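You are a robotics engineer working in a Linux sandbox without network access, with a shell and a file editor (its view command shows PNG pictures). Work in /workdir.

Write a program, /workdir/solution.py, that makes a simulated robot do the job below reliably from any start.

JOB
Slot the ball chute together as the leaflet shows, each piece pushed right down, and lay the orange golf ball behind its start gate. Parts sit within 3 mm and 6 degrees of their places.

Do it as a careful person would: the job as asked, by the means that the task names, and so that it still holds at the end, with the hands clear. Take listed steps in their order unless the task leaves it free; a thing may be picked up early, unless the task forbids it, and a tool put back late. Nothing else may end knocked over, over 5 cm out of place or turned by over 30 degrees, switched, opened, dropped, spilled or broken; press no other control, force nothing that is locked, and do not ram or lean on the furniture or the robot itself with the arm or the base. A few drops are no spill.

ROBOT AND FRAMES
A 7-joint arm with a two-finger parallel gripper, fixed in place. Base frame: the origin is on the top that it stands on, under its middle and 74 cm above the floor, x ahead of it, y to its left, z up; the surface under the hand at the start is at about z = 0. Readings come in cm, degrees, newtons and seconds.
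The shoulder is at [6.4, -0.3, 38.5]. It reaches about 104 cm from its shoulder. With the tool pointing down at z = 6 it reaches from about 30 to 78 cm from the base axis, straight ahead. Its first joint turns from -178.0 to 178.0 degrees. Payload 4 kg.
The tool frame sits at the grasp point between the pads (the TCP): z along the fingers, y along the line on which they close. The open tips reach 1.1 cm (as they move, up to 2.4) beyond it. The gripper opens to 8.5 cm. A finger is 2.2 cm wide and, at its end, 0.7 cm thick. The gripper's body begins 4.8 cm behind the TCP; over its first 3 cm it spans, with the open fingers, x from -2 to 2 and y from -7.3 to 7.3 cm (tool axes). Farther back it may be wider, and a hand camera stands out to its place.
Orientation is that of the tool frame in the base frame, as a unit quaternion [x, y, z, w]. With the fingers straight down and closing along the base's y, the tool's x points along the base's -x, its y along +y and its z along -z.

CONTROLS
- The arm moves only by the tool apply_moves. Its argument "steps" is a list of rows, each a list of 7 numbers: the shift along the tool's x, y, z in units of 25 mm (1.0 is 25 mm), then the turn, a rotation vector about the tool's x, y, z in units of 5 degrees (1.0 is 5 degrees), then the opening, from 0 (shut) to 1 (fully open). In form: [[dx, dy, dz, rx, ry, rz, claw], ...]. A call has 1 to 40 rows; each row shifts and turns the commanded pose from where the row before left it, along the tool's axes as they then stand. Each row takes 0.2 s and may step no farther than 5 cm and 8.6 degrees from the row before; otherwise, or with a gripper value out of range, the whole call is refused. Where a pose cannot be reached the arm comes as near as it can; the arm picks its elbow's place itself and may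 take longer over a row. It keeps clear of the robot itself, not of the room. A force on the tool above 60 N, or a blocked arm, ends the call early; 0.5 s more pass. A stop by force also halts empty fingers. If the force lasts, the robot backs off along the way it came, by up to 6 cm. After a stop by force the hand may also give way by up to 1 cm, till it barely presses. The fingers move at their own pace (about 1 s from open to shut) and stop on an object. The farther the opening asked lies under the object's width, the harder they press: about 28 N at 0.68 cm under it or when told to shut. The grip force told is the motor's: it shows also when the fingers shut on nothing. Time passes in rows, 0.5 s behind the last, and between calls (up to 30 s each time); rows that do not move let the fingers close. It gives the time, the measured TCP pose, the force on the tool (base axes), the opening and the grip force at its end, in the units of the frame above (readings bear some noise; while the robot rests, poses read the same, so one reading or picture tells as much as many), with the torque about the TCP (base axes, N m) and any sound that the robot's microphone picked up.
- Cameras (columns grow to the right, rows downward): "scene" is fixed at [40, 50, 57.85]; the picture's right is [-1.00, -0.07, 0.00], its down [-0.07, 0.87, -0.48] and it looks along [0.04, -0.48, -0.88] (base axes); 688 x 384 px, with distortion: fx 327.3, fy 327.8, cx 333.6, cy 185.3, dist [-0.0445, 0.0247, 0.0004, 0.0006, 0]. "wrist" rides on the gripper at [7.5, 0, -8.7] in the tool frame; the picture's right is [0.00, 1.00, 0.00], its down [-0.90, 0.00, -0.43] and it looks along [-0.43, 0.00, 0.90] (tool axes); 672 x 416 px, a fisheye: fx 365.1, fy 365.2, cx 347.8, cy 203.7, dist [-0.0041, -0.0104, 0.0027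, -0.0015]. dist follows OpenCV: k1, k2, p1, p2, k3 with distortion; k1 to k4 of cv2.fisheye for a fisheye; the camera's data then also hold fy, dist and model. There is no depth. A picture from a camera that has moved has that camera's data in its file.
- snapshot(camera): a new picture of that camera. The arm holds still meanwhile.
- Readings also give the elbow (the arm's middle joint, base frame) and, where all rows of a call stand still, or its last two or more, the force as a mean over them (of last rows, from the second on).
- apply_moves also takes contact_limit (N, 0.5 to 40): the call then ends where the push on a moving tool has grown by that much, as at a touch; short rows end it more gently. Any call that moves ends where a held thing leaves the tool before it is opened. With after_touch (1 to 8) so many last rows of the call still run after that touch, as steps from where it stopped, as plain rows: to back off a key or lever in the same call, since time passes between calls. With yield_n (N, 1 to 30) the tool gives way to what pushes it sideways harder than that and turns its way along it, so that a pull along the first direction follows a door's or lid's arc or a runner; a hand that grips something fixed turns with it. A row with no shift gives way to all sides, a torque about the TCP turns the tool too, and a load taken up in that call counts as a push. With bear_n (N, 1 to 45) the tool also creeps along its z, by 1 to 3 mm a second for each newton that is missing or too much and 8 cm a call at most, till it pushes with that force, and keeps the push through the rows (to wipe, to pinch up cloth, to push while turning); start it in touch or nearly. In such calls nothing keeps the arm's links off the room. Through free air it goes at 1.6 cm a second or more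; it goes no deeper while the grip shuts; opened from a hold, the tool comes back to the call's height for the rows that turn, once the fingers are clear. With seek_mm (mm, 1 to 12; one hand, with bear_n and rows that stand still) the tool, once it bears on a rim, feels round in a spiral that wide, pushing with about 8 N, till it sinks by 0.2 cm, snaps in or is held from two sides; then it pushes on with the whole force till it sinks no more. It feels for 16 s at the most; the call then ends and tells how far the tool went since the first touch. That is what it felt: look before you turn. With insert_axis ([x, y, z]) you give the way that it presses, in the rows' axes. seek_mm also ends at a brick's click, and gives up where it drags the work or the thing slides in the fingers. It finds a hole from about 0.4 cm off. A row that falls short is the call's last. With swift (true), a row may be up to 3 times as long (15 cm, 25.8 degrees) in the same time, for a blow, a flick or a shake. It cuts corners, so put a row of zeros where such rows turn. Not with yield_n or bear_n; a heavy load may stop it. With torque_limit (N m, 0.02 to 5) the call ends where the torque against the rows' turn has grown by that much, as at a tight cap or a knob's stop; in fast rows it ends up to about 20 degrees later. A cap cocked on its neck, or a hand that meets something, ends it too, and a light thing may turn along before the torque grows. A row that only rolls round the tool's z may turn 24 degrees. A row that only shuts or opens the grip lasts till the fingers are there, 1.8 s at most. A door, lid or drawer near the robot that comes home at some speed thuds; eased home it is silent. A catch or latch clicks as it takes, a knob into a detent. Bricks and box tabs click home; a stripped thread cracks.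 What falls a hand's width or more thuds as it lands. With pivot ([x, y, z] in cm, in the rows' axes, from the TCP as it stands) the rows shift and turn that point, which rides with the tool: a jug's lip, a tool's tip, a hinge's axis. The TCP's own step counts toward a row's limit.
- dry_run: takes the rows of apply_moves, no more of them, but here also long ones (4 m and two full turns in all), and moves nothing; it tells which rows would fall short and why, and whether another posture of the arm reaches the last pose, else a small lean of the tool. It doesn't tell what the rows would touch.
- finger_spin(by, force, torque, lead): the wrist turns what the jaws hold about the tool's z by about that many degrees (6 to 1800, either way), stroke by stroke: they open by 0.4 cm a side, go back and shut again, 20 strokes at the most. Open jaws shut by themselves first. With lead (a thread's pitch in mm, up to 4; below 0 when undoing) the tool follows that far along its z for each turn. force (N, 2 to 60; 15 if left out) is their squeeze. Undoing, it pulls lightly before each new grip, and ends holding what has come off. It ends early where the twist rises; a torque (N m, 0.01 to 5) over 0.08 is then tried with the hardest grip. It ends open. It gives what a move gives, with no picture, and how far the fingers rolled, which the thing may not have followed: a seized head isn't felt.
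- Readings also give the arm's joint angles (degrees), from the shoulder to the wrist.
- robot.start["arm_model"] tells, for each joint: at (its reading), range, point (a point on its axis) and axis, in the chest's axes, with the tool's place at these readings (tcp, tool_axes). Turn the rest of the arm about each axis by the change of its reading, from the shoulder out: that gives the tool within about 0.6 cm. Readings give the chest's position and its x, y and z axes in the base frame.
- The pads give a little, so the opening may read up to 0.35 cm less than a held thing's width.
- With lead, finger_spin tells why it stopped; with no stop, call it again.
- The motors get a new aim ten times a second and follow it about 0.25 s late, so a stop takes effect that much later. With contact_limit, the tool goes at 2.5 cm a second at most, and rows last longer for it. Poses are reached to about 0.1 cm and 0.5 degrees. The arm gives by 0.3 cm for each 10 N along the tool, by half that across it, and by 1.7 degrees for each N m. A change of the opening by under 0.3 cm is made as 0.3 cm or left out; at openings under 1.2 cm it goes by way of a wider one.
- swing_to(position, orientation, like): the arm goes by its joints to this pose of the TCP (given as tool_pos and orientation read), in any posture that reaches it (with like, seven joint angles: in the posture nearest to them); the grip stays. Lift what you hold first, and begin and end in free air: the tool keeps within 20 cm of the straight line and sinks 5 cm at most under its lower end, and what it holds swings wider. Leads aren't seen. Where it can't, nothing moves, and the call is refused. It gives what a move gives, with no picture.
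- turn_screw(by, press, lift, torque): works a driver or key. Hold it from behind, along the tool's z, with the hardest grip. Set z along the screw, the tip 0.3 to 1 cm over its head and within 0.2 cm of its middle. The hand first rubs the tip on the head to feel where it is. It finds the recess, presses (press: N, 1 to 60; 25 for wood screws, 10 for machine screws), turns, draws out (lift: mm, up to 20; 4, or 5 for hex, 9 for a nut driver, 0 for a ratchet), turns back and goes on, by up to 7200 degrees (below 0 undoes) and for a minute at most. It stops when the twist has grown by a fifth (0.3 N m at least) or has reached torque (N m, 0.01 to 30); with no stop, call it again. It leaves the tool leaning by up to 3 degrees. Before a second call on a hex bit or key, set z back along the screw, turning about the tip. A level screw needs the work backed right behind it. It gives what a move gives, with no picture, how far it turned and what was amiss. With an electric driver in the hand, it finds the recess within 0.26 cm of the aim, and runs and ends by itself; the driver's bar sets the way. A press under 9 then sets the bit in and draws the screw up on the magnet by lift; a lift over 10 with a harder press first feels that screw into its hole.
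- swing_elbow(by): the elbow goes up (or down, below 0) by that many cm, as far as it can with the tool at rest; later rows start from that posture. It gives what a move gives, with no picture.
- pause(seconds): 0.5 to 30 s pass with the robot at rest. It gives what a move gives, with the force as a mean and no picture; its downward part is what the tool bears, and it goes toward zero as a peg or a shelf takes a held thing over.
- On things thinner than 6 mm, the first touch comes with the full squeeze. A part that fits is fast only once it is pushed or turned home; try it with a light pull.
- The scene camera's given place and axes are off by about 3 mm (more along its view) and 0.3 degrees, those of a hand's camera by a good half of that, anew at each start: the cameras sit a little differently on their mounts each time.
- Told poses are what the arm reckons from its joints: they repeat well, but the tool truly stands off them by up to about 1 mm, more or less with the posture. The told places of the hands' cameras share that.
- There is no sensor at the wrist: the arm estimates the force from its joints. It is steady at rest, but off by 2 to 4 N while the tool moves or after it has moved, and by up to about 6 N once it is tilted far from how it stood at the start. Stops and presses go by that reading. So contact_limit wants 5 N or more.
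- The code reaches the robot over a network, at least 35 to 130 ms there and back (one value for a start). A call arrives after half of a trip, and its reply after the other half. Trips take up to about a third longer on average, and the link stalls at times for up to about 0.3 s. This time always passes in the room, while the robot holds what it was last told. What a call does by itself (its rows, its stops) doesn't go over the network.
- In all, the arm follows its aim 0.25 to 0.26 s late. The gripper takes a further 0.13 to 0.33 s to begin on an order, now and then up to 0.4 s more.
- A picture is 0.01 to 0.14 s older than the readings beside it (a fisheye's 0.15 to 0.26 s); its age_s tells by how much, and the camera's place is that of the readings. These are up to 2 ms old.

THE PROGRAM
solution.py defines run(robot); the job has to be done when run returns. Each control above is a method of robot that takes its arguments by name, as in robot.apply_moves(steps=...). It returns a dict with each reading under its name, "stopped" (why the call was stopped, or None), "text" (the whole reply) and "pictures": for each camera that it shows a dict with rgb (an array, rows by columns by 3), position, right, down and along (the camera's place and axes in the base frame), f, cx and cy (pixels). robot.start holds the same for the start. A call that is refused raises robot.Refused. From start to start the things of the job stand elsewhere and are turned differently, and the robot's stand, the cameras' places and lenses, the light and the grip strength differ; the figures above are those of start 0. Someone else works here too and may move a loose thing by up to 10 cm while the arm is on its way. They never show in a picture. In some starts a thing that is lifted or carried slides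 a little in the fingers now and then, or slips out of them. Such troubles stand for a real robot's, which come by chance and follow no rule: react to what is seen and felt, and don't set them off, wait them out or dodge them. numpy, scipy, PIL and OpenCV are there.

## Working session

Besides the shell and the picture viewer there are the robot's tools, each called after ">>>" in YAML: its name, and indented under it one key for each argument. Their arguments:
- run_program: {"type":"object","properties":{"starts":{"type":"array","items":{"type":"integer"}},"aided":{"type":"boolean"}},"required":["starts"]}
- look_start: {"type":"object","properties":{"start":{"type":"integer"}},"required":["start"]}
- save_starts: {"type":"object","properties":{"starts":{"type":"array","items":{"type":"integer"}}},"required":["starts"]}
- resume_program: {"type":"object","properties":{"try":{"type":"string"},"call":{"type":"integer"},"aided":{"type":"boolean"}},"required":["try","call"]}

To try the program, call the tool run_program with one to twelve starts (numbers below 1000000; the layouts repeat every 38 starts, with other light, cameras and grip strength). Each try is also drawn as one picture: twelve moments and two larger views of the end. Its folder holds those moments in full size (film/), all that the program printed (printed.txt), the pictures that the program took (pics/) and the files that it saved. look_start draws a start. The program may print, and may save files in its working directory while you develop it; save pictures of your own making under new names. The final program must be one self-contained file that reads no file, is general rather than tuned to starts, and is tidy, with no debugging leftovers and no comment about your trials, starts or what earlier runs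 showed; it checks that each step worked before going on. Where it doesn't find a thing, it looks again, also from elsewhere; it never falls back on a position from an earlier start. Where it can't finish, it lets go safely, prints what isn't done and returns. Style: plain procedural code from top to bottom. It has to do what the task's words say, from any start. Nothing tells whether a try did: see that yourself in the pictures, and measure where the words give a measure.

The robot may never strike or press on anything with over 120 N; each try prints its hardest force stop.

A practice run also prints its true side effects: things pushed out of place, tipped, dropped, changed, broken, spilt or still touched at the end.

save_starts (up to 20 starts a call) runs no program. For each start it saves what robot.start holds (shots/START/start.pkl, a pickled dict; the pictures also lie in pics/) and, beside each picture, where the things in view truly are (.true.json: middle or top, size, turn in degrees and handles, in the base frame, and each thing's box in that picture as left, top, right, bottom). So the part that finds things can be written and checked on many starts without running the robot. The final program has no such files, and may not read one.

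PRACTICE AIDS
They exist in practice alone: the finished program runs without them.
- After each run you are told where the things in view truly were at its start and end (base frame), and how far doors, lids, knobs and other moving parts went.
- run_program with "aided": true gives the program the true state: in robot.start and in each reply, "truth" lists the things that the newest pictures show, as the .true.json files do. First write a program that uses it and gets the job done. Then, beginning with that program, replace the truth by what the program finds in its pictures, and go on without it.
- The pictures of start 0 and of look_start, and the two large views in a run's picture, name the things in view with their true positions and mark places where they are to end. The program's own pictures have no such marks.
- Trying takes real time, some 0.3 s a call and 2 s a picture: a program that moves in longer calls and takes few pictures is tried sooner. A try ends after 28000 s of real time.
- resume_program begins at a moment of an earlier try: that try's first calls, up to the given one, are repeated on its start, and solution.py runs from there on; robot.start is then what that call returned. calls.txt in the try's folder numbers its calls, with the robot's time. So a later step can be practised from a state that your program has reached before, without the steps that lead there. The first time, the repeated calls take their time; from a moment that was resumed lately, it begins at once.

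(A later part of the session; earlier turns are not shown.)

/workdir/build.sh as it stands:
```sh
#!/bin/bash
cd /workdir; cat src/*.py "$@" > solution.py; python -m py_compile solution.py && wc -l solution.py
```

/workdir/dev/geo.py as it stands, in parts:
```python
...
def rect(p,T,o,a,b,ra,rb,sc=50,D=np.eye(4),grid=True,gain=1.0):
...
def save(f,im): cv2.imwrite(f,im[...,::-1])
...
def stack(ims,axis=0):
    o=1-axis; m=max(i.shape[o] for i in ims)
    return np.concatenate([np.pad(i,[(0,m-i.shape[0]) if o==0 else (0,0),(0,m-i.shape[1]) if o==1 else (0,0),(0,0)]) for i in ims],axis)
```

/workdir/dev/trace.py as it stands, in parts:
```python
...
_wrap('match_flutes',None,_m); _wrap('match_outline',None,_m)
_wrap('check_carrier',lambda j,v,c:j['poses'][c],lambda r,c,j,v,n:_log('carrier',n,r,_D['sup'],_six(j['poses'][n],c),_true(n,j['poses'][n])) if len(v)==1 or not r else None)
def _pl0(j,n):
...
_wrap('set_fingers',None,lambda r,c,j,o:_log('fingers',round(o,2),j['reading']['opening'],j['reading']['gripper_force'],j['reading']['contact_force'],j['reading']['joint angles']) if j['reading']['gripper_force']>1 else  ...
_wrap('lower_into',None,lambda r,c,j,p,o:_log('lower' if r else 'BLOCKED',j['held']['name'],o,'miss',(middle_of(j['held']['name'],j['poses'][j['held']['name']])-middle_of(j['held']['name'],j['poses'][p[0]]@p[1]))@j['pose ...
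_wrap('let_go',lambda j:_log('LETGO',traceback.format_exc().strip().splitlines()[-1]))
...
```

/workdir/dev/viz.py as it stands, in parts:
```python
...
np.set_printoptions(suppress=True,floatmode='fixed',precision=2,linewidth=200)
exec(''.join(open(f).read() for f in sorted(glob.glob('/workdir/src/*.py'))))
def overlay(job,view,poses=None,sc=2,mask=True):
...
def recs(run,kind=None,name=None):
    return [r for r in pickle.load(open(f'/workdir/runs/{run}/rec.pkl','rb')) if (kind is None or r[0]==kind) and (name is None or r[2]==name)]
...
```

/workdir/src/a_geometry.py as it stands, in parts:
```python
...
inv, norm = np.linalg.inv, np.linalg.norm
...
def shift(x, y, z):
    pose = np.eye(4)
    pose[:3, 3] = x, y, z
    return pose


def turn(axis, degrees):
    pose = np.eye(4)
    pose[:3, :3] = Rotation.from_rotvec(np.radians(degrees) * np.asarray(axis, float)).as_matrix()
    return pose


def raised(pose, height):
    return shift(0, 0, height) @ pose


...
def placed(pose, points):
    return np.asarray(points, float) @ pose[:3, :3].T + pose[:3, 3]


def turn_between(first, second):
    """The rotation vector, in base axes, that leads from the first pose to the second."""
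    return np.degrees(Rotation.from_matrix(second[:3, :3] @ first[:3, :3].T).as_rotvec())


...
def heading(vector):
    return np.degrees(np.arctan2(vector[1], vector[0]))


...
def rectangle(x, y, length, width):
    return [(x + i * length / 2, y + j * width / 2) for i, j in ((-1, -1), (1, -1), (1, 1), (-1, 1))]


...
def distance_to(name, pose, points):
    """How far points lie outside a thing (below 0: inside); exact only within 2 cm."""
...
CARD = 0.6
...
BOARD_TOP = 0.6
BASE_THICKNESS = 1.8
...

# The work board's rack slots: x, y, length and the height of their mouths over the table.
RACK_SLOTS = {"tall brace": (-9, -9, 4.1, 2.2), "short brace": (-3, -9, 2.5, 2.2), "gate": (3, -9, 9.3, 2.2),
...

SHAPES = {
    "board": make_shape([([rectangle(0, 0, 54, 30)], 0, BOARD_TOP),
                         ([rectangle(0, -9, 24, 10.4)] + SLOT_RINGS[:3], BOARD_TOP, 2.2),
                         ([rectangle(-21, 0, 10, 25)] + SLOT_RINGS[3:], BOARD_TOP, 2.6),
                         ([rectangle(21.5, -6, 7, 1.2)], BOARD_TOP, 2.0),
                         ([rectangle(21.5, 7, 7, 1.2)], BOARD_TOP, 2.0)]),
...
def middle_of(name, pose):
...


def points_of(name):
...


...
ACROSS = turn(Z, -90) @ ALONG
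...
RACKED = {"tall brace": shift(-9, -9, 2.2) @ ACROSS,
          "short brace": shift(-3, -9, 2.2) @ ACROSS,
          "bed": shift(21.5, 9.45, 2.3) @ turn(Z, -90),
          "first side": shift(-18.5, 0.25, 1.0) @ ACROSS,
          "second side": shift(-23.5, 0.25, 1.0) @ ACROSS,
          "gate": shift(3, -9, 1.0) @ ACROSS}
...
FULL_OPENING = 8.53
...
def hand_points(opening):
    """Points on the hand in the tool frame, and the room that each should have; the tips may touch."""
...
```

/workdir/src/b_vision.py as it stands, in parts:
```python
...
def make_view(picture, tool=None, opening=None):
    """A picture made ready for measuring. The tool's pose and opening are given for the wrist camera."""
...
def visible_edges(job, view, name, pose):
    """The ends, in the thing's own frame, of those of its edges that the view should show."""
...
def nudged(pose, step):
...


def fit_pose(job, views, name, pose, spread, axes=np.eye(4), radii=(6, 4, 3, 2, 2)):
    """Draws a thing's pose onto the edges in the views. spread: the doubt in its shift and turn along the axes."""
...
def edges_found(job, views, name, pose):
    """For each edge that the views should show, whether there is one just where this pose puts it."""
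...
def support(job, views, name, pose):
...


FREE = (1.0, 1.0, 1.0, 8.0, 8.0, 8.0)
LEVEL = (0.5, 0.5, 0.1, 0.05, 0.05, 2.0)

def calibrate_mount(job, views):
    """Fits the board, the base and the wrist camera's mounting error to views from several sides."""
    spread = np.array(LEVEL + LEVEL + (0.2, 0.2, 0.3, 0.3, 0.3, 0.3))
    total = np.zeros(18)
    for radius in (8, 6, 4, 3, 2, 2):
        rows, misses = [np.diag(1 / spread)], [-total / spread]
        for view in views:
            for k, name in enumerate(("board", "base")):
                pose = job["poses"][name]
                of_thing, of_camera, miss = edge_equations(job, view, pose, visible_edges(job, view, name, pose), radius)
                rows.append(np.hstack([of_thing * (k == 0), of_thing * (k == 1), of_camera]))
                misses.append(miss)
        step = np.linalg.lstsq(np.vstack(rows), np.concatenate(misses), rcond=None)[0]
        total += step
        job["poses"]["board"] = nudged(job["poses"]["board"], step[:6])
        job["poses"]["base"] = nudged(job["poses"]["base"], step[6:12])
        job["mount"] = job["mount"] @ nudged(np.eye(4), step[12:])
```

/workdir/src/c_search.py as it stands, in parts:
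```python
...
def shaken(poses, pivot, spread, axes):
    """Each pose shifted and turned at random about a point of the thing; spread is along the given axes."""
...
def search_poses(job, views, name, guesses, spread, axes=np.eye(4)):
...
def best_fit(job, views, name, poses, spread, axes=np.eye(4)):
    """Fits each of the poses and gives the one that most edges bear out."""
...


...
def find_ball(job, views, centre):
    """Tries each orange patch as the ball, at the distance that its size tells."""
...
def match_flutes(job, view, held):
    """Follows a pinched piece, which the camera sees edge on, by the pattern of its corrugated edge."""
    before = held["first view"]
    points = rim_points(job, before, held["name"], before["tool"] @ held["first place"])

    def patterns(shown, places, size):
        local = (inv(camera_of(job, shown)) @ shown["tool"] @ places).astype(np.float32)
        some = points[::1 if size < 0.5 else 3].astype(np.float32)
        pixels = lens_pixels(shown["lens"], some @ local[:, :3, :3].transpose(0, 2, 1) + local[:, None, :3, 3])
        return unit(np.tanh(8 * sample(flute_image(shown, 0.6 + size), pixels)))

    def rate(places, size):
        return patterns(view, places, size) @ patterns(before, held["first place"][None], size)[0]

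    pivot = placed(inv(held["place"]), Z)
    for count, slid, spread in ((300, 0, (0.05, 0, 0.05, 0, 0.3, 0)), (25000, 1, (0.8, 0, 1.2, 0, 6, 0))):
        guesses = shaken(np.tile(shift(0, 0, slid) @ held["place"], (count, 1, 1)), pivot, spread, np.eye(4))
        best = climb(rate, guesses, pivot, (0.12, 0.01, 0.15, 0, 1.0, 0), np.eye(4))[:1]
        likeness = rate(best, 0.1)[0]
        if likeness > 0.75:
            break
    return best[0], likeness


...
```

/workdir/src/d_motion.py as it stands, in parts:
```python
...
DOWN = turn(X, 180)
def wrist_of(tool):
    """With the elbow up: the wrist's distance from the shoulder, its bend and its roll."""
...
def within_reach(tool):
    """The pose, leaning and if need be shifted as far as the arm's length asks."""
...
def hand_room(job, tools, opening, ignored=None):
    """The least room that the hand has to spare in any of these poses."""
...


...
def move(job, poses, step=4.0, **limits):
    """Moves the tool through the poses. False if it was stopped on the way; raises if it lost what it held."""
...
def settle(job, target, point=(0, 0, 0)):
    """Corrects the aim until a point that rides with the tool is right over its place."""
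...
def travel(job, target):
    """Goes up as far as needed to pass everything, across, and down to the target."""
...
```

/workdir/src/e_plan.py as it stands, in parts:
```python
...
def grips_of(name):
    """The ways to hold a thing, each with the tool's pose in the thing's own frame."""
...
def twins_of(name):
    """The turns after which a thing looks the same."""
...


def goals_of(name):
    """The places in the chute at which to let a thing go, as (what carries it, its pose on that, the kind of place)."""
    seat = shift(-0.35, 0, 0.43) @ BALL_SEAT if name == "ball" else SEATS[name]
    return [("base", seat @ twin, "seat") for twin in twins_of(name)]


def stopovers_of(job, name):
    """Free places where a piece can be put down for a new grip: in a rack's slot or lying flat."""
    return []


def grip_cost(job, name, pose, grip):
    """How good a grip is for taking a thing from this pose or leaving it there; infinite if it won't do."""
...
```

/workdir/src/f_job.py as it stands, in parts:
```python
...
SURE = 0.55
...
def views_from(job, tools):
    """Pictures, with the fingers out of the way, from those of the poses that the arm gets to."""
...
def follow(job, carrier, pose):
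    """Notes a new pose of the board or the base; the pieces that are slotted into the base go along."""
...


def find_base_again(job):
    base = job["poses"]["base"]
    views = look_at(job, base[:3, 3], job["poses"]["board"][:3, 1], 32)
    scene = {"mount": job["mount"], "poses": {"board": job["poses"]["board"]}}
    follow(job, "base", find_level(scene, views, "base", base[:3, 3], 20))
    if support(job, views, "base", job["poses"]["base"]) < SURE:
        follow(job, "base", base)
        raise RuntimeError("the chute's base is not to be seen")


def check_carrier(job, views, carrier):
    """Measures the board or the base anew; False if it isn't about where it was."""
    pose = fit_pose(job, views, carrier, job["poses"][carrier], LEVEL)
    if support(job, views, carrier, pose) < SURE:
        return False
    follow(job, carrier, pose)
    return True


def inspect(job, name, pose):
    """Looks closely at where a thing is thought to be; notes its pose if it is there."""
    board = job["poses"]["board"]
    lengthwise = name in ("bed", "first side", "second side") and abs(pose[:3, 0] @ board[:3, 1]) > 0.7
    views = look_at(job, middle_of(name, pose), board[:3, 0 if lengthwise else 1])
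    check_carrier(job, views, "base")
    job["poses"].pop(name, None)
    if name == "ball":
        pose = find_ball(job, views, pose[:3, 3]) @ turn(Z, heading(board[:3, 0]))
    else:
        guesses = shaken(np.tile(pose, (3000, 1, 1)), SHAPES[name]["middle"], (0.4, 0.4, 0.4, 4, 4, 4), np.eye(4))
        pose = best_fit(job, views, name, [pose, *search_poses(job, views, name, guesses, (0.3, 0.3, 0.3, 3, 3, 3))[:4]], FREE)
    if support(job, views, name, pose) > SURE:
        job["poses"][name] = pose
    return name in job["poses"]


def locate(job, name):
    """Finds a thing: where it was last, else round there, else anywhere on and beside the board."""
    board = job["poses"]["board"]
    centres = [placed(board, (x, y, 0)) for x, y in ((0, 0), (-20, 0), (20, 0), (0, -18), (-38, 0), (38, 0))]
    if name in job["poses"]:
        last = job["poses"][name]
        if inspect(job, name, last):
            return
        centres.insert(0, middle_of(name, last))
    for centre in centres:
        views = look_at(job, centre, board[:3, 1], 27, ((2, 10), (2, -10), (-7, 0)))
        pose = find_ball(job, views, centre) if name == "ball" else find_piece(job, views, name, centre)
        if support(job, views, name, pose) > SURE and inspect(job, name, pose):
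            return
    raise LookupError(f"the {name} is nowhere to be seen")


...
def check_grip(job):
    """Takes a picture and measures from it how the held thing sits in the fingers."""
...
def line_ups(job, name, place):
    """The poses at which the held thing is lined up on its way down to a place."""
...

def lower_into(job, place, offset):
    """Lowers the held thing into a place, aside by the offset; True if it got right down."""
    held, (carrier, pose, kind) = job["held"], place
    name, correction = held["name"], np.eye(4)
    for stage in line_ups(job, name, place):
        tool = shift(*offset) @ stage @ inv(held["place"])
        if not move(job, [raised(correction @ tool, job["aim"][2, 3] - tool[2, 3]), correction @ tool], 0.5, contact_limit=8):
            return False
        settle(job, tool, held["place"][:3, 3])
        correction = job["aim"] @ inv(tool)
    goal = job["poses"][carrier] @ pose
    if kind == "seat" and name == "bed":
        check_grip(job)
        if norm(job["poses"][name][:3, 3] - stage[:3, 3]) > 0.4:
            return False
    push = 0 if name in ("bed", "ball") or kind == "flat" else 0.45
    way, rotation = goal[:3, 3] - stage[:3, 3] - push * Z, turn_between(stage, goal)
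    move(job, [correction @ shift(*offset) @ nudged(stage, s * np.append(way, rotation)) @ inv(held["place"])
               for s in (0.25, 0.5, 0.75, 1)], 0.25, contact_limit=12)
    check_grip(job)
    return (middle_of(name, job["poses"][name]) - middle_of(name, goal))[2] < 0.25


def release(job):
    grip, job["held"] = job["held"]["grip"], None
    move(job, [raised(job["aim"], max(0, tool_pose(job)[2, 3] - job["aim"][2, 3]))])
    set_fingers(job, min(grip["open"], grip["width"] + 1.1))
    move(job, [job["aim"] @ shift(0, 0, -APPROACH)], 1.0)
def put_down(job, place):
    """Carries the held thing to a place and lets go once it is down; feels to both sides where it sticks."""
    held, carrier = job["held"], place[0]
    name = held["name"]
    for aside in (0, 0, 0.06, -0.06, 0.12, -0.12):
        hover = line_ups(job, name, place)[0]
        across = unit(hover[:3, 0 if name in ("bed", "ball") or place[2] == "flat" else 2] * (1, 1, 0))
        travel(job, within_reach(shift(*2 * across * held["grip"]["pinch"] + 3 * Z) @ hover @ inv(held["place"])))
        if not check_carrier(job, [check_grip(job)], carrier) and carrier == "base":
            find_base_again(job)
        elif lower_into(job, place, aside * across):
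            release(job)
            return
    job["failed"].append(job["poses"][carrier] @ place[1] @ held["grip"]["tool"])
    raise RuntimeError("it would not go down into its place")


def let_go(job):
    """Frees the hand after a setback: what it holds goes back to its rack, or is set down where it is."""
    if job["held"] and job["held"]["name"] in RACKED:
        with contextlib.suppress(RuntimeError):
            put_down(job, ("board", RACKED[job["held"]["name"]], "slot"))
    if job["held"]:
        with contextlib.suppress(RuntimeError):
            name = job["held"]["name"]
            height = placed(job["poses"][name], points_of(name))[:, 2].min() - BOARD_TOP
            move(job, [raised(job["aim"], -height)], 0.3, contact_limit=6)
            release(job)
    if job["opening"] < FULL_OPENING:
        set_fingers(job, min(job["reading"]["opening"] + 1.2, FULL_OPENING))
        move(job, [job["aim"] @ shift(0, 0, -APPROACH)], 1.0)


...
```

```bash
cd /workdir && cat > tr.sh <<'EOF'
#!/bin/bash
# usage: tr.sh run [grep pattern]
sed 's/true tilt/t/; s/  */ /g; s/\[ /[/g; s/\([ \[-]\)0\./\1./g; s/stopped in row//; s/the force on the tool changed by as much as was asked; the commanded pose now lies on the row.s line, as far along as the tool got/touch/' /workdir/runs/$1/trace.txt | grep -E "${2:-.}" | cut -c1-${3:-170}
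EOF
chmod +x tr.sh; ./tr.sh 014_start25 'carrier base T|STOP|BLOCK|lower|SEAT|SLID|FORCE|ball' | sed -n 7,48p; python - <<'EOF'
from dev.viz import *
for run in ('014_start16','014_start25'):
  seen={}
  for r in recs(run,'match'):
    if not r[5]['grip']['pinch']: continue
    seen[r[2]]=seen.get(r[2],0)+1
    if seen[r[2]]>2: continue
    job=r[3]; v=make_view(*r[4][0]); P=v['tool']@r[6][0]
    Q=fit_pose(job,[v],r[2],P,(.001,1,.001,.001,.001,.001),v['tool'])
    print(r[1],r[2],r[6][0][1,3].round(3),(inv(v['tool'])@Q)[1,3].round(3),len(visible_edges(job,v,r[2],Q)))
EOF
```

```text
134 169 carrier base True 1.0 [-.10 -.00 -.00 .00 .00 -.00] ERR [-.01 -.09 -.07] t 0 yaw 45.0
153 190 lower bed [.00 .00 .00] miss [.04 .04 .17] [-1.2, 2.3, -.5]
165 205 inspect bed True .87 moved [.11 .13 -.18 .86 .22 -.32] SEAT [.08 .13 -.05] [.62 -.06 -.25] ERR [-.05 -.05 -.13] t 20 yaw 45.0
192 239 carrier base True 1.0 [.09 .00 .09 -.00 .00 .08] ERR [.01 -.09 -.07] t 0 yaw 45.0
204 257 lower first side [.00 -.00 -.00] miss [.03 -.02 -.15] [-1.0, .0, 3.6]
216 272 inspect first side True .83 moved [-.14 .38 -.42 4.31 -1.70 .02] SEAT [-.12 -.01 .27] [4.35 -.26 -1.54] ERR [-.15 -.08 .13] t 0 yaw 45.0
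235 294 carrier base True 1.0 [.00 -.00 .09 -.00 .00 -.01] ERR [-.00 -.09 -.05] t 0 yaw 45.0
246 310 lower first side [.00 -.00 -.00] miss [.03 .03 .18] [-2.7, .6, 8.9]
258 326 inspect first side True .77 moved [.02 .19 -.59 6.44 -2.72 -.03] SEAT [.03 .01 .43] [6.65 -.35 -2.21] ERR [-.07 -.13 .28] t 0 yaw 45.0
277 348 carrier base True .93 [-.01 .17 .08 .00 .00 -.56] ERR [-.01 -.05 -.06] t 0 yaw 44.0
285 356 STOP  9: touch [-.4, 2.0, .0] [31.7, 53.1, -.7, 69.0, 2.8, 67.7, 11.5]
285 359 BLOCKED first side [.00 -.00 -.00] miss [.04 .05 5.05] [-.4, 2.0, .0]
289 362 carrier base True 1.0 [.04 .01 .05 -.00 .00 -.04] ERR [.03 -.04 -.01] t 0 yaw 44.0
297 370 STOP  9: touch [.1, 1.5, .7] [31.5, 53.1, -1.1, 69.1, 2.9, 67.4, 10.8]
297 372 BLOCKED first side [.00 -.00 -.00] miss [.06 .06 5.02] [.1, 1.5, .7]
301 375 carrier base True 1.0 [.02 .03 -.01 .00 .00 -.03] ERR [.06 -.01 -.02] t 0 yaw 44.0
314 389 STOP  20: touch [-1.5, 1.0, .7] [31.3, 56.4, -1.4, 71.8, 3.6, 60.6, 10.1]
316 395 BLOCKED first side [.04 -.04 -.00] miss [.05 -.09 .27] [-2.7, .4, 1.3]
320 398 carrier base True 1.0 [.04 -.01 .02 -.00 .00 -.01] ERR [.03 -.10 -.01] t 0 yaw 44.0
335 414 STOP  20: touch [-1.3, .7, 1.6] [30.5, 55.6, -2.3, 73.4, 3.7, 58.7, 10.1]
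337 420 BLOCKED first side [-.04 .04 .00] miss [-.01 .11 .31] [.1, .5, 1.9]
341 424 carrier base True 1.0 [.00 -.01 .01 -.00 .00 .02] ERR [.10 -.03 .01] t 0 yaw 44.0
351 435 STOP  20: touch [-2.1, .7, 1.3] [30.8, 56.0, -2.4, 72.4, 4.6, 59.9, 9.5]
353 441 BLOCKED first side [.08 -.09 -.00] miss [.02 -.08 .37] [-1.6, .3, .9]
357 444 carrier base True 1.0 [-.05 -.02 -.01 .00 .00 .03] ERR [.05 -.05 -.00] t 0 yaw 44.0
371 459 STOP  20: touch [-.9, .9, 1.4] [30.4, 56.1, -3.0, 72.6, 4.7, 59.8, 9.3]
373 465 BLOCKED first side [-.08 .09 .00] miss [.03 .14 .30] [.3, 2.1, .9]
381 477 STOP  6: touch [.1, 2.6, -.6] [21.3, 43.2, 10.1, 106.1, -22.7, 38.7, -39.8]
383 480 BLOCKED first side [-.00 -.00 .00] miss [.10 .06 1.76] [1.3, 2.3, -.3]
391 489 STOP  12: touch [-.4, -.7, -.3] [21.9, 44.0, 9.7, 108.3, -23.1, 33.8, -39.8]
393 493 BLOCKED first side [-.00 -.00 .00] miss [.04 .00 .48] [-1.5, -.7, .3]
403 502 STOP  12: touch [-.4, .8, 1.4] [21.5, 44.0, 9.5, 108.3, -23.1, 33.9, -39.3]
405 506 BLOCKED first side [-.04 -.04 .00] miss [-.04 -.20 .53] [.5, 2.8, 2.1]
417 519 STOP  7: touch [-.9, 1.2, .2] [20.1, 43.3, 9.2, 106.4, -23.1, 38.0, -38.9]
419 522 SLID first side .93 [-.01 .02 -.08 .00 -2.15 -.00] .62 ERR [.01 -.09 .28] t 3 yaw -45.0
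419 522 BLOCKED first side [.04 .04 -.00] miss [.11 .03 1.49] [.1, 1.9, 1.0]
431 533 STOP  5: touch [-.5, 1.1, -.3] [23.6, 41.7, 11.0, 108.7, -21.5, 35.1, -41.8]
433 536 BLOCKED first side [-.08 -.09 .00] miss [.01 .00 2.03] [-.4, 1.3, -.8]
445 547 STOP  12: touch [.7, .5, .5] [23.1, 43.8, 10.1, 108.8, -22.2, 33.0, -41.2]
447 551 BLOCKED first side [.08 .08 .00] miss [.07 .02 .48] [.4, .5, .4]
448 551 STOP  3: touch [.8, .3, -.2] [23.1, 43.7, 10.1, 108.8, -22.3, 32.9, -41.2]
477 598 carrier base True 1.0 [.05 .05 .10 -.00 .00 .14] ERR [-.00 -.08 -.04] t 0 yaw 44.0
43 tall brace 0.007 0.011 18
47 tall brace 0.01 0.01 18
87 short brace -0.022 0.007 6
91 short brace -0.016 0.011 6
188 first side 0.034 0.05 12
192 first side 0.108 0.089 12
244 second side 0.021 0.015 12
248 second side 0.103 0.092 14
530 gate 0.005 0.031 4
534 gate -0.012 -0.038 4
38 tall brace -0.009 0.042 8
42 tall brace 0.011 0.056 8
82 short brace 0.011 0.083 6
86 short brace -0.019 0.034 6
188 first side 0.013 0.015 14
192 first side 0.036 0.1 18
760 second side 0.003 0.058 15
764 second side 0.013 0.077 17
996 gate 0.012 0.023 4
1000 gate 0.017 0.032 4
```

```bash
cd /workdir && ./tr.sh 014_start25 'SEAT|ball' | tail -30 | head -9; python - <<'EOF'
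from dev.viz import *
job=recs('014_start25','plan','ball')[0][3]
G=grips_of('ball')
a=np.array([grip_cost(job,'ball',job['poses']['ball'],g) for g in G]); print(np.isfinite(a).sum())
b=np.array([[grip_cost(job,'ball',job['poses']['base']@p[1],g) for g in G] for p in goals_of('ball')]); print(np.isfinite(b).sum())
T=job['poses']['base']@goals_of('ball')[0][1]@turn(Y,20)@DOWN@shift(0,0,-1.45)
for o in (4.3,5.5):
  pts,need=hand_points(o)
  for n,P in job['poses'].items():
    d=distance_to(n,P,placed(T,pts))-need; print(o,n,d.min().round(2),pts[d.argmin()])
r=recs('014_start16','inspect','ball')[0]; job=r[3]
r2=recs('014_start16','inspect','gate')[0]
B=job['poses']['board']
ims=[geo.rect(r[4][k][0],B,(0,0,2.2),(1,0,0),(0,1,0),(-11,12),(-15,-3),50,D=job['mount']) for k in (0,1)]
r3=[x for x in recs('014_start16','inspect','second side')][0]
ims+=[geo.rect(r3[4][k][0],B,(0,0,2.6),(0,1,0),(1,0,0),(-14,14),(-21,-16),50,D=job['mount']) for k in (0,1)]
save('/tmp/a.png',stack(ims))
EOF
```

```text
 64 83 inspect tall brace True .83 moved [.00 -.01 .02 .38 .24 -.04] SEAT [-.01 .00 -.06] [-.25 -.46 .24] ERR [-.13 -.05 -.09] t 0 yaw 135.0
108 134 inspect short brace True .85 moved [-.07 -.02 .09 -.47 .01 -.05] SEAT [-.06 .04 -.08] [-.13 .34 .06] ERR [-.03 -.04 -.24] t 0 yaw 135.0
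165 205 inspect bed True .87 moved [.11 .13 -.18 .86 .22 -.32] SEAT [.08 .13 -.05] [.62 -.06 -.25] ERR [-.05 -.05 -.13] t 20 yaw 45.0
216 272 inspect first side True .83 moved [-.14 .38 -.42 4.31 -1.70 .02] SEAT [-.12 -.01 .27] [4.35 -.26 -1.54] ERR [-.15 -.08 .13] t 0 yaw 45.0
258 326 inspect first side True .77 moved [.02 .19 -.59 6.44 -2.72 -.03] SEAT [.03 .01 .43] [6.65 -.35 -2.21] ERR [-.07 -.13 .28] t 0 yaw 45.0
506 635 inspect first side True .84 moved [-.08 .23 -.55 5.78 -1.97 .07] SEAT [-.06 .01 .30] [5.30 -.28 -1.90] ERR [-.00 -.08 .18] t 0 yaw 44.0
550 693 inspect first side True .8 moved [-.15 .15 -.62 5.80 -2.01 -.34] SEAT [-.04 .02 .35] [5.77 -.31 -1.91] ERR [-.04 -.12 .23] t 0 yaw 44.0
604 760 inspect first side True .86 moved [-.09 -.05 -.58 5.34 -2.03 -.05] SEAT [.04 .09 .22] [5.48 -.46 -1.96] ERR [.01 -.03 .13] t 0 yaw 43.0
646 816 inspect first side True .8 moved [.04 .09 -.53 5.53 -1.94 .28] SEAT [-.01 .06 .22] [5.04 -.43 -1.94] ERR [-.03 -.04 .13] t 0 yaw 42.0
28
0
4.3 board 7.59 [1.10 2.90 2.21]
4.3 base 7.73 [1.10 2.15 2.21]
4.3 tall brace 1.71 [-5.70  2.20 -8.00]
4.3 short brace 0.98 [ 2.00 -1.04 -9.50]
4.3 bed 1.72 [ 1.10 -2.90  2.21]
4.3 first side -0.05 [ 0.00 -2.90  2.21]
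4.3 second side -0.0 [-0.55  2.90  2.21]
4.3 gate 0.56 [ 1.10 -2.90 -0.50]
4.3 ball 14.65 [ 1.90  6.17 -2.49]
5.5 board 7.8 [1.10 3.50 1.99]
5.5 base 7.93 [1.10 2.75 1.99]
5.5 tall brace 1.73 [-5.70  2.20 -8.00]
5.5 short brace 0.98 [ 2.00 -1.04 -9.50]
5.5 bed 1.94 [ 1.10 -3.50  1.99]
5.5 first side 0.16 [ 1.10 -3.12  1.99]
5.5 second side 0.21 [0.00 2.75 1.99]
5.5 gate 0.48 [ 1.10 -3.50 -0.72]
5.5 ball 14.58 [ 1.90  6.47 -2.71]
```

View /tmp/a.png

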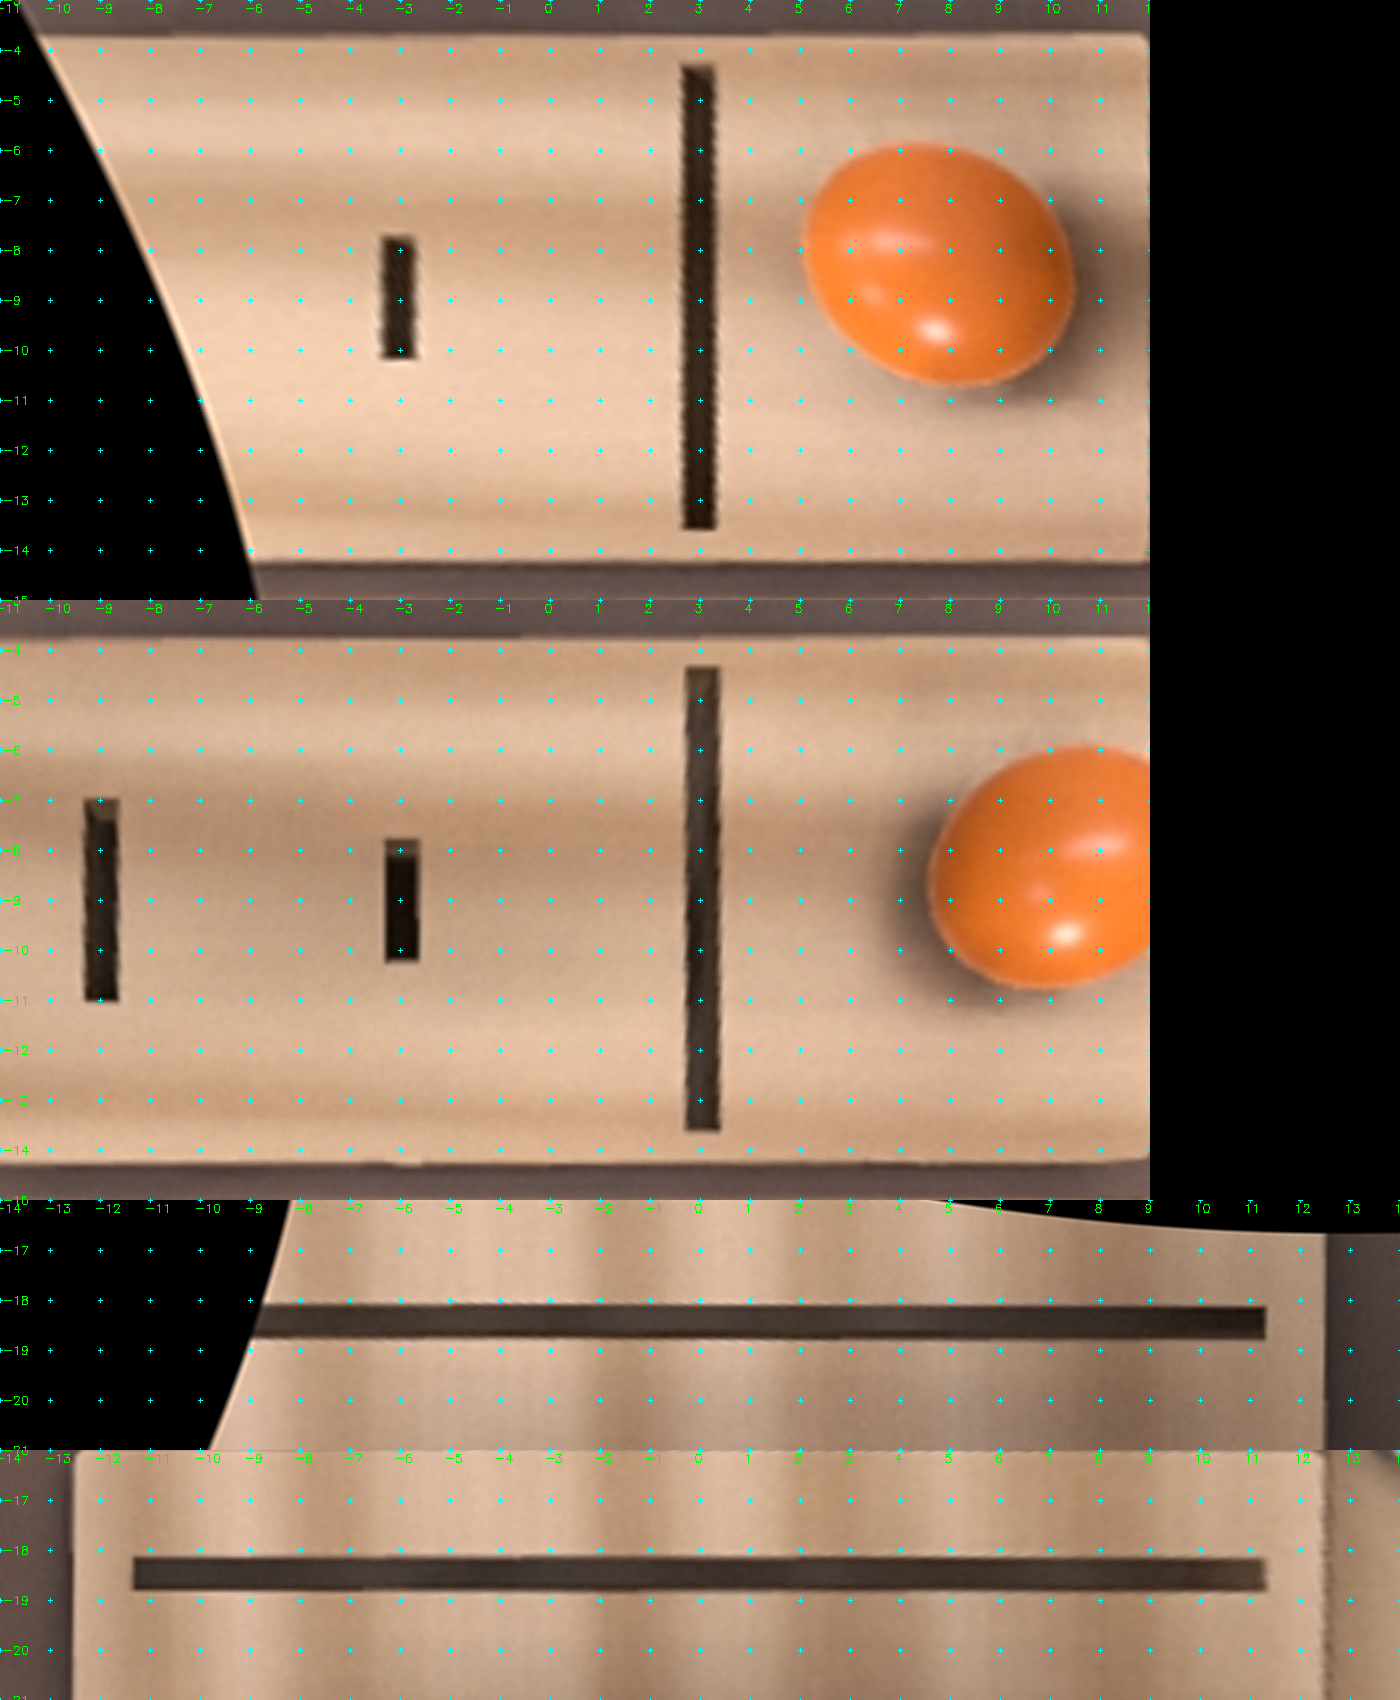

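```bash
cd /workdir && cat > dev/ed.py <<'EOF'
import re
def sub(f,a,b):
    p='/workdir/src/'+f+'.py'; s=open(p).read(); assert s.count(a)>=1,(f,a); open(p,'w').write(s.replace(a,b))
def func(f,name,text):
    """replace top-level function 'name' by text"""
    p='/workdir/src/'+f+'.py'; s=open(p).read(); i=s.index('def '+name+'(')
    m=re.search(r'\n\n\n',s[i:]); j=i+m.start() if m else len(s)-1
    s=s[:i]+text.strip('\n')+s[j:] if text.strip() else s[:i]+s[j+3:]
    open(p,'w').write(s)
EOF
python - <<'EOF'
from dev.ed import *
sub('b_vision',"LEVEL = (0.5, 0.5, 0.1, 0.05, 0.05, 2.0)","LEVEL = (0.5, 0.5, 0.1, 0.01, 0.01, 2.0)\nSLIDING = (0.2, 0.2, 0.005, 0.005, 0.005, 1.0)")
sub('b_vision','''        job["mount"] = job["mount"] @ nudged(np.eye(4), step[12:])
''','''        job["mount"] = job["mount"] @ nudged(np.eye(4), step[12:])
    job["poses"]["board"][2, 3] = job["poses"]["base"][2, 3] - BASE_THICKNESS - BOARD_TOP
''')
sub('c_search',"(0.12, 0.01, 0.15, 0, 1.0, 0)","(0.12, 0.02, 0.15, 0, 1.0, 0)")
sub('e_plan',"shift(-0.35, 0, 0.43)","shift(-0.35, 0, 0.6)")
func('e_plan','stopovers_of','''
def slot_places(name):
    """The ways in which a piece can stand in the racks' slots: on an end or upright."""
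    poses = []
    if "brace" in name:
        poses += [RACKED[name] @ twin for twin in twins_of(name)]
    if "side" in name:
        poses.append(RACKED[name] @ shift(0.6, 0.8, 0) @ turn(Z, 4.2))
    for angle, flip in itertools.product((0, 90, -90) if name == "gate" else (90, -90), (0, 180)):
        turned = turn(Y, flip) @ turn(Z, angle)
        x, y, _ = placed(turned, points_of(name)).T
        foot = x[y < y.min() + 1.7]
        if foot.min() < middle_of(name, turned)[0] < foot.max():
            for slot_x, slot_y, length in RACK_SLOTS:
                play = (length - np.ptp(foot)) / 2 - 0.4
                for along in () if play < 0 else (0,) if play < 2 else (-play, 0, play):
                    poses.append(shift(slot_x, slot_y + along, SLOT_FLOOR) @ ACROSS
                                 @ shift(-(foot.min() + foot.max()) / 2, -y.min(), 0) @ turned)
    return [("board", pose, "slot") for pose in poses]


def flat_places(name):
    """The ways in which a piece can lie on the battens, on a rack or on the base."""
    if name == "bed" or "side" in name:
        spots, yaws = [("board", 21.5, 0.5, 2.0), ("board", -21, 0, 2.6), ("board", -5, -10, 2.2)], range(0, 360, 90)
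    else:
        spots, yaws = [("base", 3, 0, 0), ("board", -5, -9, 2.2), ("board", -21, -6, 2.6)], range(0, 360, 45)
    return [(carrier, shift(x, y, z + CARD / 2) @ turn(Z, yaw) @ turn(X, face) @ shift(*-SHAPES[name]["middle"]), "flat")
            for (carrier, x, y, z), yaw, face in itertools.product(spots, yaws, (0, 180))]


def stopovers_of(job, name):
    """The free places where a piece can be put down to be gripped anew."""
    free = []
    for carrier, pose, kind in [] if name == "ball" else slot_places(name) + flat_places(name):
        points = placed(job["poses"][carrier] @ pose, points_of(name))
        others = [other for other in job["poses"] if other not in (name, carrier, "board")]
        if all(distance_to(other, job["poses"][other], points).min() > 0.4 for other in others):
            free.append((carrier, pose, kind))
    return free
''')
s=open('/workdir/src/a_geometry.py').read()
i=s.index("# The work board's rack slots"); j=s.index("SHAPES = {")
s=s[:i]+'''# The work board's rack slots: x, y and length.
RACK_SLOTS = [(-9, -9, 4.08), (-3, -9, 2.48), (3, -9, 9.28), (-18.5, 0, 22.6), (-23.5, 0, 22.6)]
SLOT_RINGS = [rectangle(x, y, 0.68, length) for x, y, length in RACK_SLOTS]
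SLOT_FLOOR = 1.0

'''+s[j:]
open('/workdir/src/a_geometry.py','w').write(s)
func('f_job','look_at','''
def look_at(job, point, facing, height, spacing):
    """Two pictures from either side over a point and a slanting one; the camera faces along the given line."""
    tools = [shift(point[0], point[1], height) @ turn(Z, heading(facing) + flip) @ DOWN for flip in (0, 180)]
    tool = min(tools, key=lambda pose: abs(wrist_of(pose)[2]))
    slanting = min(tool @ shift(9, 0, 1) @ turn(Y, -20), tool @ shift(-12, 0, 1) @ turn(Y, 30), key=strain)
    tools = sorted([tool @ shift(-1, y, 0) for y in (spacing, -spacing)], key=lambda pose: norm(pose - job["aim"]))
    tools = [within_reach(pose) for pose in (tools[0], slanting, tools[1])]
    for k in range(3):
        while hand_room(job, [tools[k]], FULL_OPENING) < 0.9:
            tools[k] = raised(tools[k], 2)
    return views_from(job, tools)
''')
sub('f_job','job["poses"]["board"][:3, 1], 32)','job["poses"]["board"][:3, 1], 30, 8)')
sub('f_job','27, ((2, 10), (2, -10), (-7, 0)))','26, 11)')
func('f_job','check_carrier','''
def check_carrier(job, views, carrier):
    """Measures the board or the base anew if enough of it shows. False if there is no sign of it where it was."""
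    pose = fit_pose(job, views, carrier, job["poses"][carrier], SLIDING)
    found = edges_found(job, views, carrier, pose)
    if sum(found) > max(40, SURE * len(found)):
        follow(job, carrier, pose)
        return True
    return any(support(job, views, name, fit_pose(job, views, name, job["poses"][name], SLIDING, radii=(3, 2))) > SURE
               for name in [carrier] + job["done"])
''')
func('f_job','inspect','''
def inspect(job, name, pose):
    """Looks closely at where a thing is thought to be; notes its pose if it is there."""
    board, middle = job["poses"]["board"], middle_of(name, pose)
    lengthwise = name in ("bed", "first side", "second side") and abs(pose[:3, 0] @ board[:3, 1]) > 0.7
    job["poses"][name] = pose
    views = look_at(job, middle, board[:3, 0 if lengthwise else 1], 16, 11)
    if norm(middle[:2] - job["poses"]["base"][:2, 3]) < 10:
        check_carrier(job, views, "base")
    del job["poses"][name]
    if name == "ball":
        pose = find_ball(job, views, middle) @ turn(Z, heading(board[:3, 0]))
    else:
        pose = fit_pose(job, views, name, pose, FREE)
        if support(job, views, name, pose) < 0.75:
            guesses = shaken(np.tile(pose, (8000, 1, 1)), SHAPES[name]["middle"], (0.7, 0.7, 0.7, 6, 6, 6), np.eye(4))
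            pose = best_fit(job, views, name, [pose, *search_poses(job, views, name, guesses, (0.3, 0.3, 0.3, 3, 3, 3))], FREE)
    if support(job, views, name, pose) > SURE:
        job["poses"][name] = pose
    return name in job["poses"]
''')
func('f_job','lower_into','''
def lower_into(job, place, offset):
    """Lowers the held thing into a place, aside by the offset; True if it got right down."""
    held, (carrier, pose, kind) = job["held"], place
    name, correction = held["name"], np.eye(4)
    for stage in line_ups(job, name, place):
        tool = shift(*offset) @ stage @ inv(held["place"])
        if not move(job, [raised(correction @ tool, job["aim"][2, 3] - tool[2, 3]), correction @ tool], 0.5, contact_limit=12):
            return False
        settle(job, tool, placed(inv(tool), middle_of(name, stage) + offset))
        correction = job["aim"] @ inv(tool)
    goal = job["poses"][carrier] @ pose
    if kind == "seat" and name == "bed":
        check_grip(job)
        if norm(job["poses"][name][:3, 3] - stage[:3, 3]) > 0.4:
            return False
    slotted = name not in ("bed", "ball") and kind != "flat"
    way = np.append(goal[:3, 3] - stage[:3, 3] + 0.3 * slotted * Z, turn_between(stage, goal))
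    tools = [correction @ shift(*offset) @ nudged(stage, share * way) @ inv(held["place"]) for share in (0.25, 0.5, 0.75, 1)]
    if move(job, tools, 0.25, contact_limit=14) and slotted:
        for depth in (0.7, 1.0, 1.3):
            move(job, [raised(tools[-1], -depth)], 0.25)
            if job["reading"]["contact_force"][2] > 10:
                break
    check_grip(job)
    return (middle_of(name, job["poses"][name]) - middle_of(name, goal))[2] < (0.3 if slotted else 0.6)
''')
sub('f_job','''    if job["held"] and job["held"]["name"] in RACKED:
        with contextlib.suppress(RuntimeError):
            put_down(job, ("board", RACKED[job["held"]["name"]], "slot"))
''','''    if job["held"]:
        name, grip = job["held"]["name"], job["held"]["grip"]
        places = stopovers_of(job, name)
        costs = [grip_cost(job, name, job["poses"][carrier] @ pose, grip) for carrier, pose, _ in places]
        if min(costs, default=np.inf) < np.inf:
            with contextlib.suppress(RuntimeError):
                put_down(job, places[np.argmin(costs)])
''')
sub('f_job','shift(*2 * across * held["grip"]["pinch"] + 3 * Z) @ hover @ inv(held["place"])','shift(*2 * tool[:3, 1] + 3 * Z) @ tool')
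sub('f_job','''        travel(job, within_reach(shift(*2''','''        tool = hover @ inv(held["place"])
        travel(job, within_reach(shift(*2''')
sub('f_job','settle(job, tool, placed(inv(tool), middle_of(name, stage) + offset))','settle(job, tool, held["place"][:3, 3])')
EOF
./build.sh dev/trace.py
```

```text
1309 solution.py
```

>>> run_program:
  starts: [25,11,12,20]
  aided: true

```text
start 25: the program ran to its end; ended at 508 s after 428 calls; force stops 0; side effects: none; picture: runs/015_start25/film.png
truly, at the start (base frame, cm): tall brace middle [61.5, 12.0, 6.8], turned 135.0 degrees; short brace middle [65.8, 16.3, 3.2], turned 135.0 degrees; chute bed middle [76.7, 40.0, 2.3], turned -45.0 degrees; chute side middle [44.9, 8.1, 6.3], turned -45.0 degrees; chute side middle [48.4, 11.7, 6.3], turned -45.0 degrees; start gate middle [70.0, 20.5, 3.9], turned 135.0 degrees; orange golf ball middle [74.2, 24.7, 4.0], turned 45.0 degrees; green long-sleeved shirt middle [33.1, -5.0, 2.6], its own corners (two of the hem, then the upper outer ends) [[36.8, -7.8, 0.3], [34.0, -11.2, 0.1], [27.0, -7.5, 1.6], [30.1, 3.2, 0.4]], the middle of its top edge [23.8, -9.5, 0.2], 17% lying open
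truly, at the end (base frame, cm): tall brace middle [51.6, 22.7, 7.0], turned 135.0 degrees; short brace middle [59.8, 30.8, 3.4], turned 135.0 degrees; chute bed middle [58.0, 29.0, 6.8], turned 45.0 degrees; chute side middle [59.8, 26.9, 7.7], turned 45.0 degrees; chute side middle [55.8, 30.9, 7.7], turned 45.0 degrees; start gate middle [57.1, 28.2, 9.5], turned 135.0 degrees; orange golf ball middle [55.6, 26.4, 10.6], turned 178.0 degrees; chute work board middle [61.5, 24.8, 1.3], turned 45.0 degrees; chute base middle [57.7, 28.6, 1.5], turned 45.0 degrees; ball chute leaflet middle [44.2, 48.4, 13.3], turned 37.0 degrees; green long-sleeved shirt middle [33.1, -5.0, 2.6], its own corners (two of the hem, then the upper outer ends) [[36.8, -7.8, 0.3], [34.0, -11.2, 0.1], [27.0, -7.5, 1.6], [30.1, 3.2, 0.4]], the middle of its top edge [23.8, -9.5, 0.2], 17% lying open
The chute is slotted together and the ball lies behind its gate.

start 11: the program ran to its end; ended at 491 s after 427 calls; force stops 0; side effects: none; picture: runs/015_start11/film.png
truly, at the start (base frame, cm): tall brace middle [40.0, 42.0, 6.8], turned -180.0 degrees; short brace middle [40.0, 48.0, 3.2], turned 180.0 degrees; chute bed middle [31.0, 72.5, 2.3], turned 0.0 degrees; chute side middle [31.0, 27.5, 6.3], turned 0.0 degrees; chute side middle [31.0, 32.5, 6.3], turned 0.0 degrees; start gate middle [40.0, 54.0, 3.9], turned 180.0 degrees; orange golf ball middle [40.0, 60.0, 4.0], turned 90.0 degrees; green long-sleeved shirt middle [31.9, 9.9, 2.6], its own corners (two of the hem, then the upper outer ends) [[36.5, 10.5, 0.3], [37.0, 6.1, 0.1], [29.4, 3.8, 1.6], [24.0, 13.5, 0.4]], the middle of its top edge [28.6, 0.1, 0.2], 17% lying open; chute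 work board middle [31.0, 51.0, 1.3], turned 90.0 degrees; chute base middle [25.5, 51.0, 1.5], turned 90.0 degrees
truly, at the end (base frame, cm): tall brace middle [25.5, 42.5, 7.0], turned -180.0 degrees; short brace middle [25.5, 54.1, 3.3], turned -180.0 degrees; chute bed middle [25.4, 51.5, 6.8], turned 90.0 degrees; chute side middle [28.3, 51.3, 7.7], turned 90.0 degrees; chute side middle [22.6, 51.3, 7.7], turned 90.0 degrees; start gate middle [25.4, 50.4, 9.5], turned -180.0 degrees; orange golf ball middle [25.6, 48.0, 10.6], turned 142.0 degrees; chute work board middle [31.0, 51.0, 1.3], turned 90.0 degrees; chute base middle [25.5, 51.0, 1.5], turned 90.0 degrees; ball chute leaflet middle [2.6, 52.4, 13.3], turned 86.0 degrees; green long-sleeved shirt middle [31.9, 9.9, 2.6], its own corners (two of the hem, then the upper outer ends) [[36.5, 10.5, 0.3], [37.0, 6.1, 0.1], [29.4, 3.8, 1.6], [24.0, 13.5, 0.4]], the middle of its top edge [28.6, 0.1, 0.2], 17% lying open
The chute is slotted together and the ball lies behind its gate.

start 12: the program ran to its end; ended at 496 s after 423 calls; force stops 0; side effects: none; picture: runs/015_start12/film.png
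truly, at the start (base frame, cm): tall brace middle [35.0, 37.0, 6.8], turned -180.0 degrees; short brace middle [35.0, 43.0, 3.2], turned -180.0 degrees; chute bed middle [26.0, 67.5, 2.3], turned 0.0 degrees; chute side middle [26.0, 22.5, 6.3], turned 0.0 degrees; chute side middle [26.0, 27.5, 6.3], turned 0.0 degrees; start gate middle [35.0, 49.0, 3.9], turned -180.0 degrees; orange golf ball middle [35.0, 55.0, 4.0], turned 90.0 degrees; ball chute leaflet middle [-1.3, 49.0, 13.3], turned 91.0 degrees; chute base middle [20.5, 46.0, 1.5], turned 90.0 degrees; chute work board middle [26.0, 46.0, 1.3], turned 90.0 degrees
truly, at the end (base frame, cm): tall brace middle [20.5, 37.6, 7.0], turned 180.0 degrees; short brace middle [20.5, 49.1, 3.3], turned 180.0 degrees; chute bed middle [20.5, 46.5, 6.8], turned 90.0 degrees; chute side middle [23.3, 46.3, 7.7], turned 90.0 degrees; chute side middle [17.7, 46.3, 7.7], turned 90.0 degrees; start gate middle [20.4, 45.4, 9.6], turned 180.0 degrees; orange golf ball middle [20.6, 43.1, 10.6], turned 142.0 degrees; chute work board middle [26.0, 46.0, 1.3], turned 90.0 degrees; chute base middle [20.6, 46.0, 1.5], turned 90.0 degrees; ball chute leaflet middle [-1.3, 49.0, 13.3], turned 91.0 degrees; green long-sleeved shirt middle [26.9, 4.9, 2.6], its own corners (two of the hem, then the upper outer ends) [[31.5, 5.5, 0.3], [32.0, 1.1, 0.1], [24.4, -1.2, 1.6], [19.0, 8.5, 0.4]], the middle of its top edge [23.6, -4.9, 0.2], 17% lying open
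The chute is slotted together and the ball lies behind its gate.

start 20: the program ran to its end; ended at 610 s after 534 calls; force stops 0; side effects: none; picture: runs/015_start20/film.png
truly, at the start (base frame, cm): tall brace middle [35.0, 37.0, 6.8], turned -180.0 degrees; short brace middle [35.0, 43.0, 3.2], turned 180.0 degrees; chute bed middle [26.0, 67.5, 2.3], turned 0.0 degrees; chute side middle [26.0, 22.5, 6.3], turned 0.0 degrees; chute side middle [26.0, 27.5, 6.3], turned 0.0 degrees; start gate middle [35.0, 49.0, 3.9], turned 180.0 degrees; orange golf ball middle [35.0, 55.0, 4.0], turned 90.0 degrees; chute work board middle [26.0, 46.0, 1.3], turned 90.0 degrees; chute base middle [20.5, 46.0, 1.5], turned 90.0 degrees; green long-sleeved shirt middle [26.9, 4.9, 2.6], its own corners (two of the hem, then the upper outer ends) [[31.5, 5.5, 0.3], [32.0, 1.1, 0.1], [24.4, -1.2, 1.6], [19.0, 8.5, 0.4]], the middle of its top edge [23.6, -4.9, 0.2], 17% lying open
truly, at the end (base frame, cm): tall brace middle [20.5, 37.3, 7.0], turned -180.0 degrees; short brace middle [20.5, 48.7, 3.4], turned -180.0 degrees; chute bed middle [20.6, 46.3, 6.8], turned 90.0 degrees; chute side middle [23.3, 46.0, 7.7], turned 90.0 degrees; chute side middle [17.7, 46.0, 7.7], turned 90.0 degrees; start gate middle [20.5, 44.9, 9.5], turned -180.0 degrees; red t-shirt middle [29.8, 88.0, 2.2], its own corners (two of the hem, then the upper outer ends) [[34.9, 90.3, 0.3], [29.4, 87.4, 0.2], [26.6, 94.2, 0.1], [34.2, 76.5, 0.1]], the middle of its top edge [25.3, 84.5, 0.2], 22% lying open; folded t-shirt middle [3.9, 85.0, 3.1], turned 91.0 degrees; folded t-shirt middle [4.0, 85.8, 1.0], turned 89.0 degrees
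Stopped: the ball is nowhere to be seen. Not in place: ball.
```

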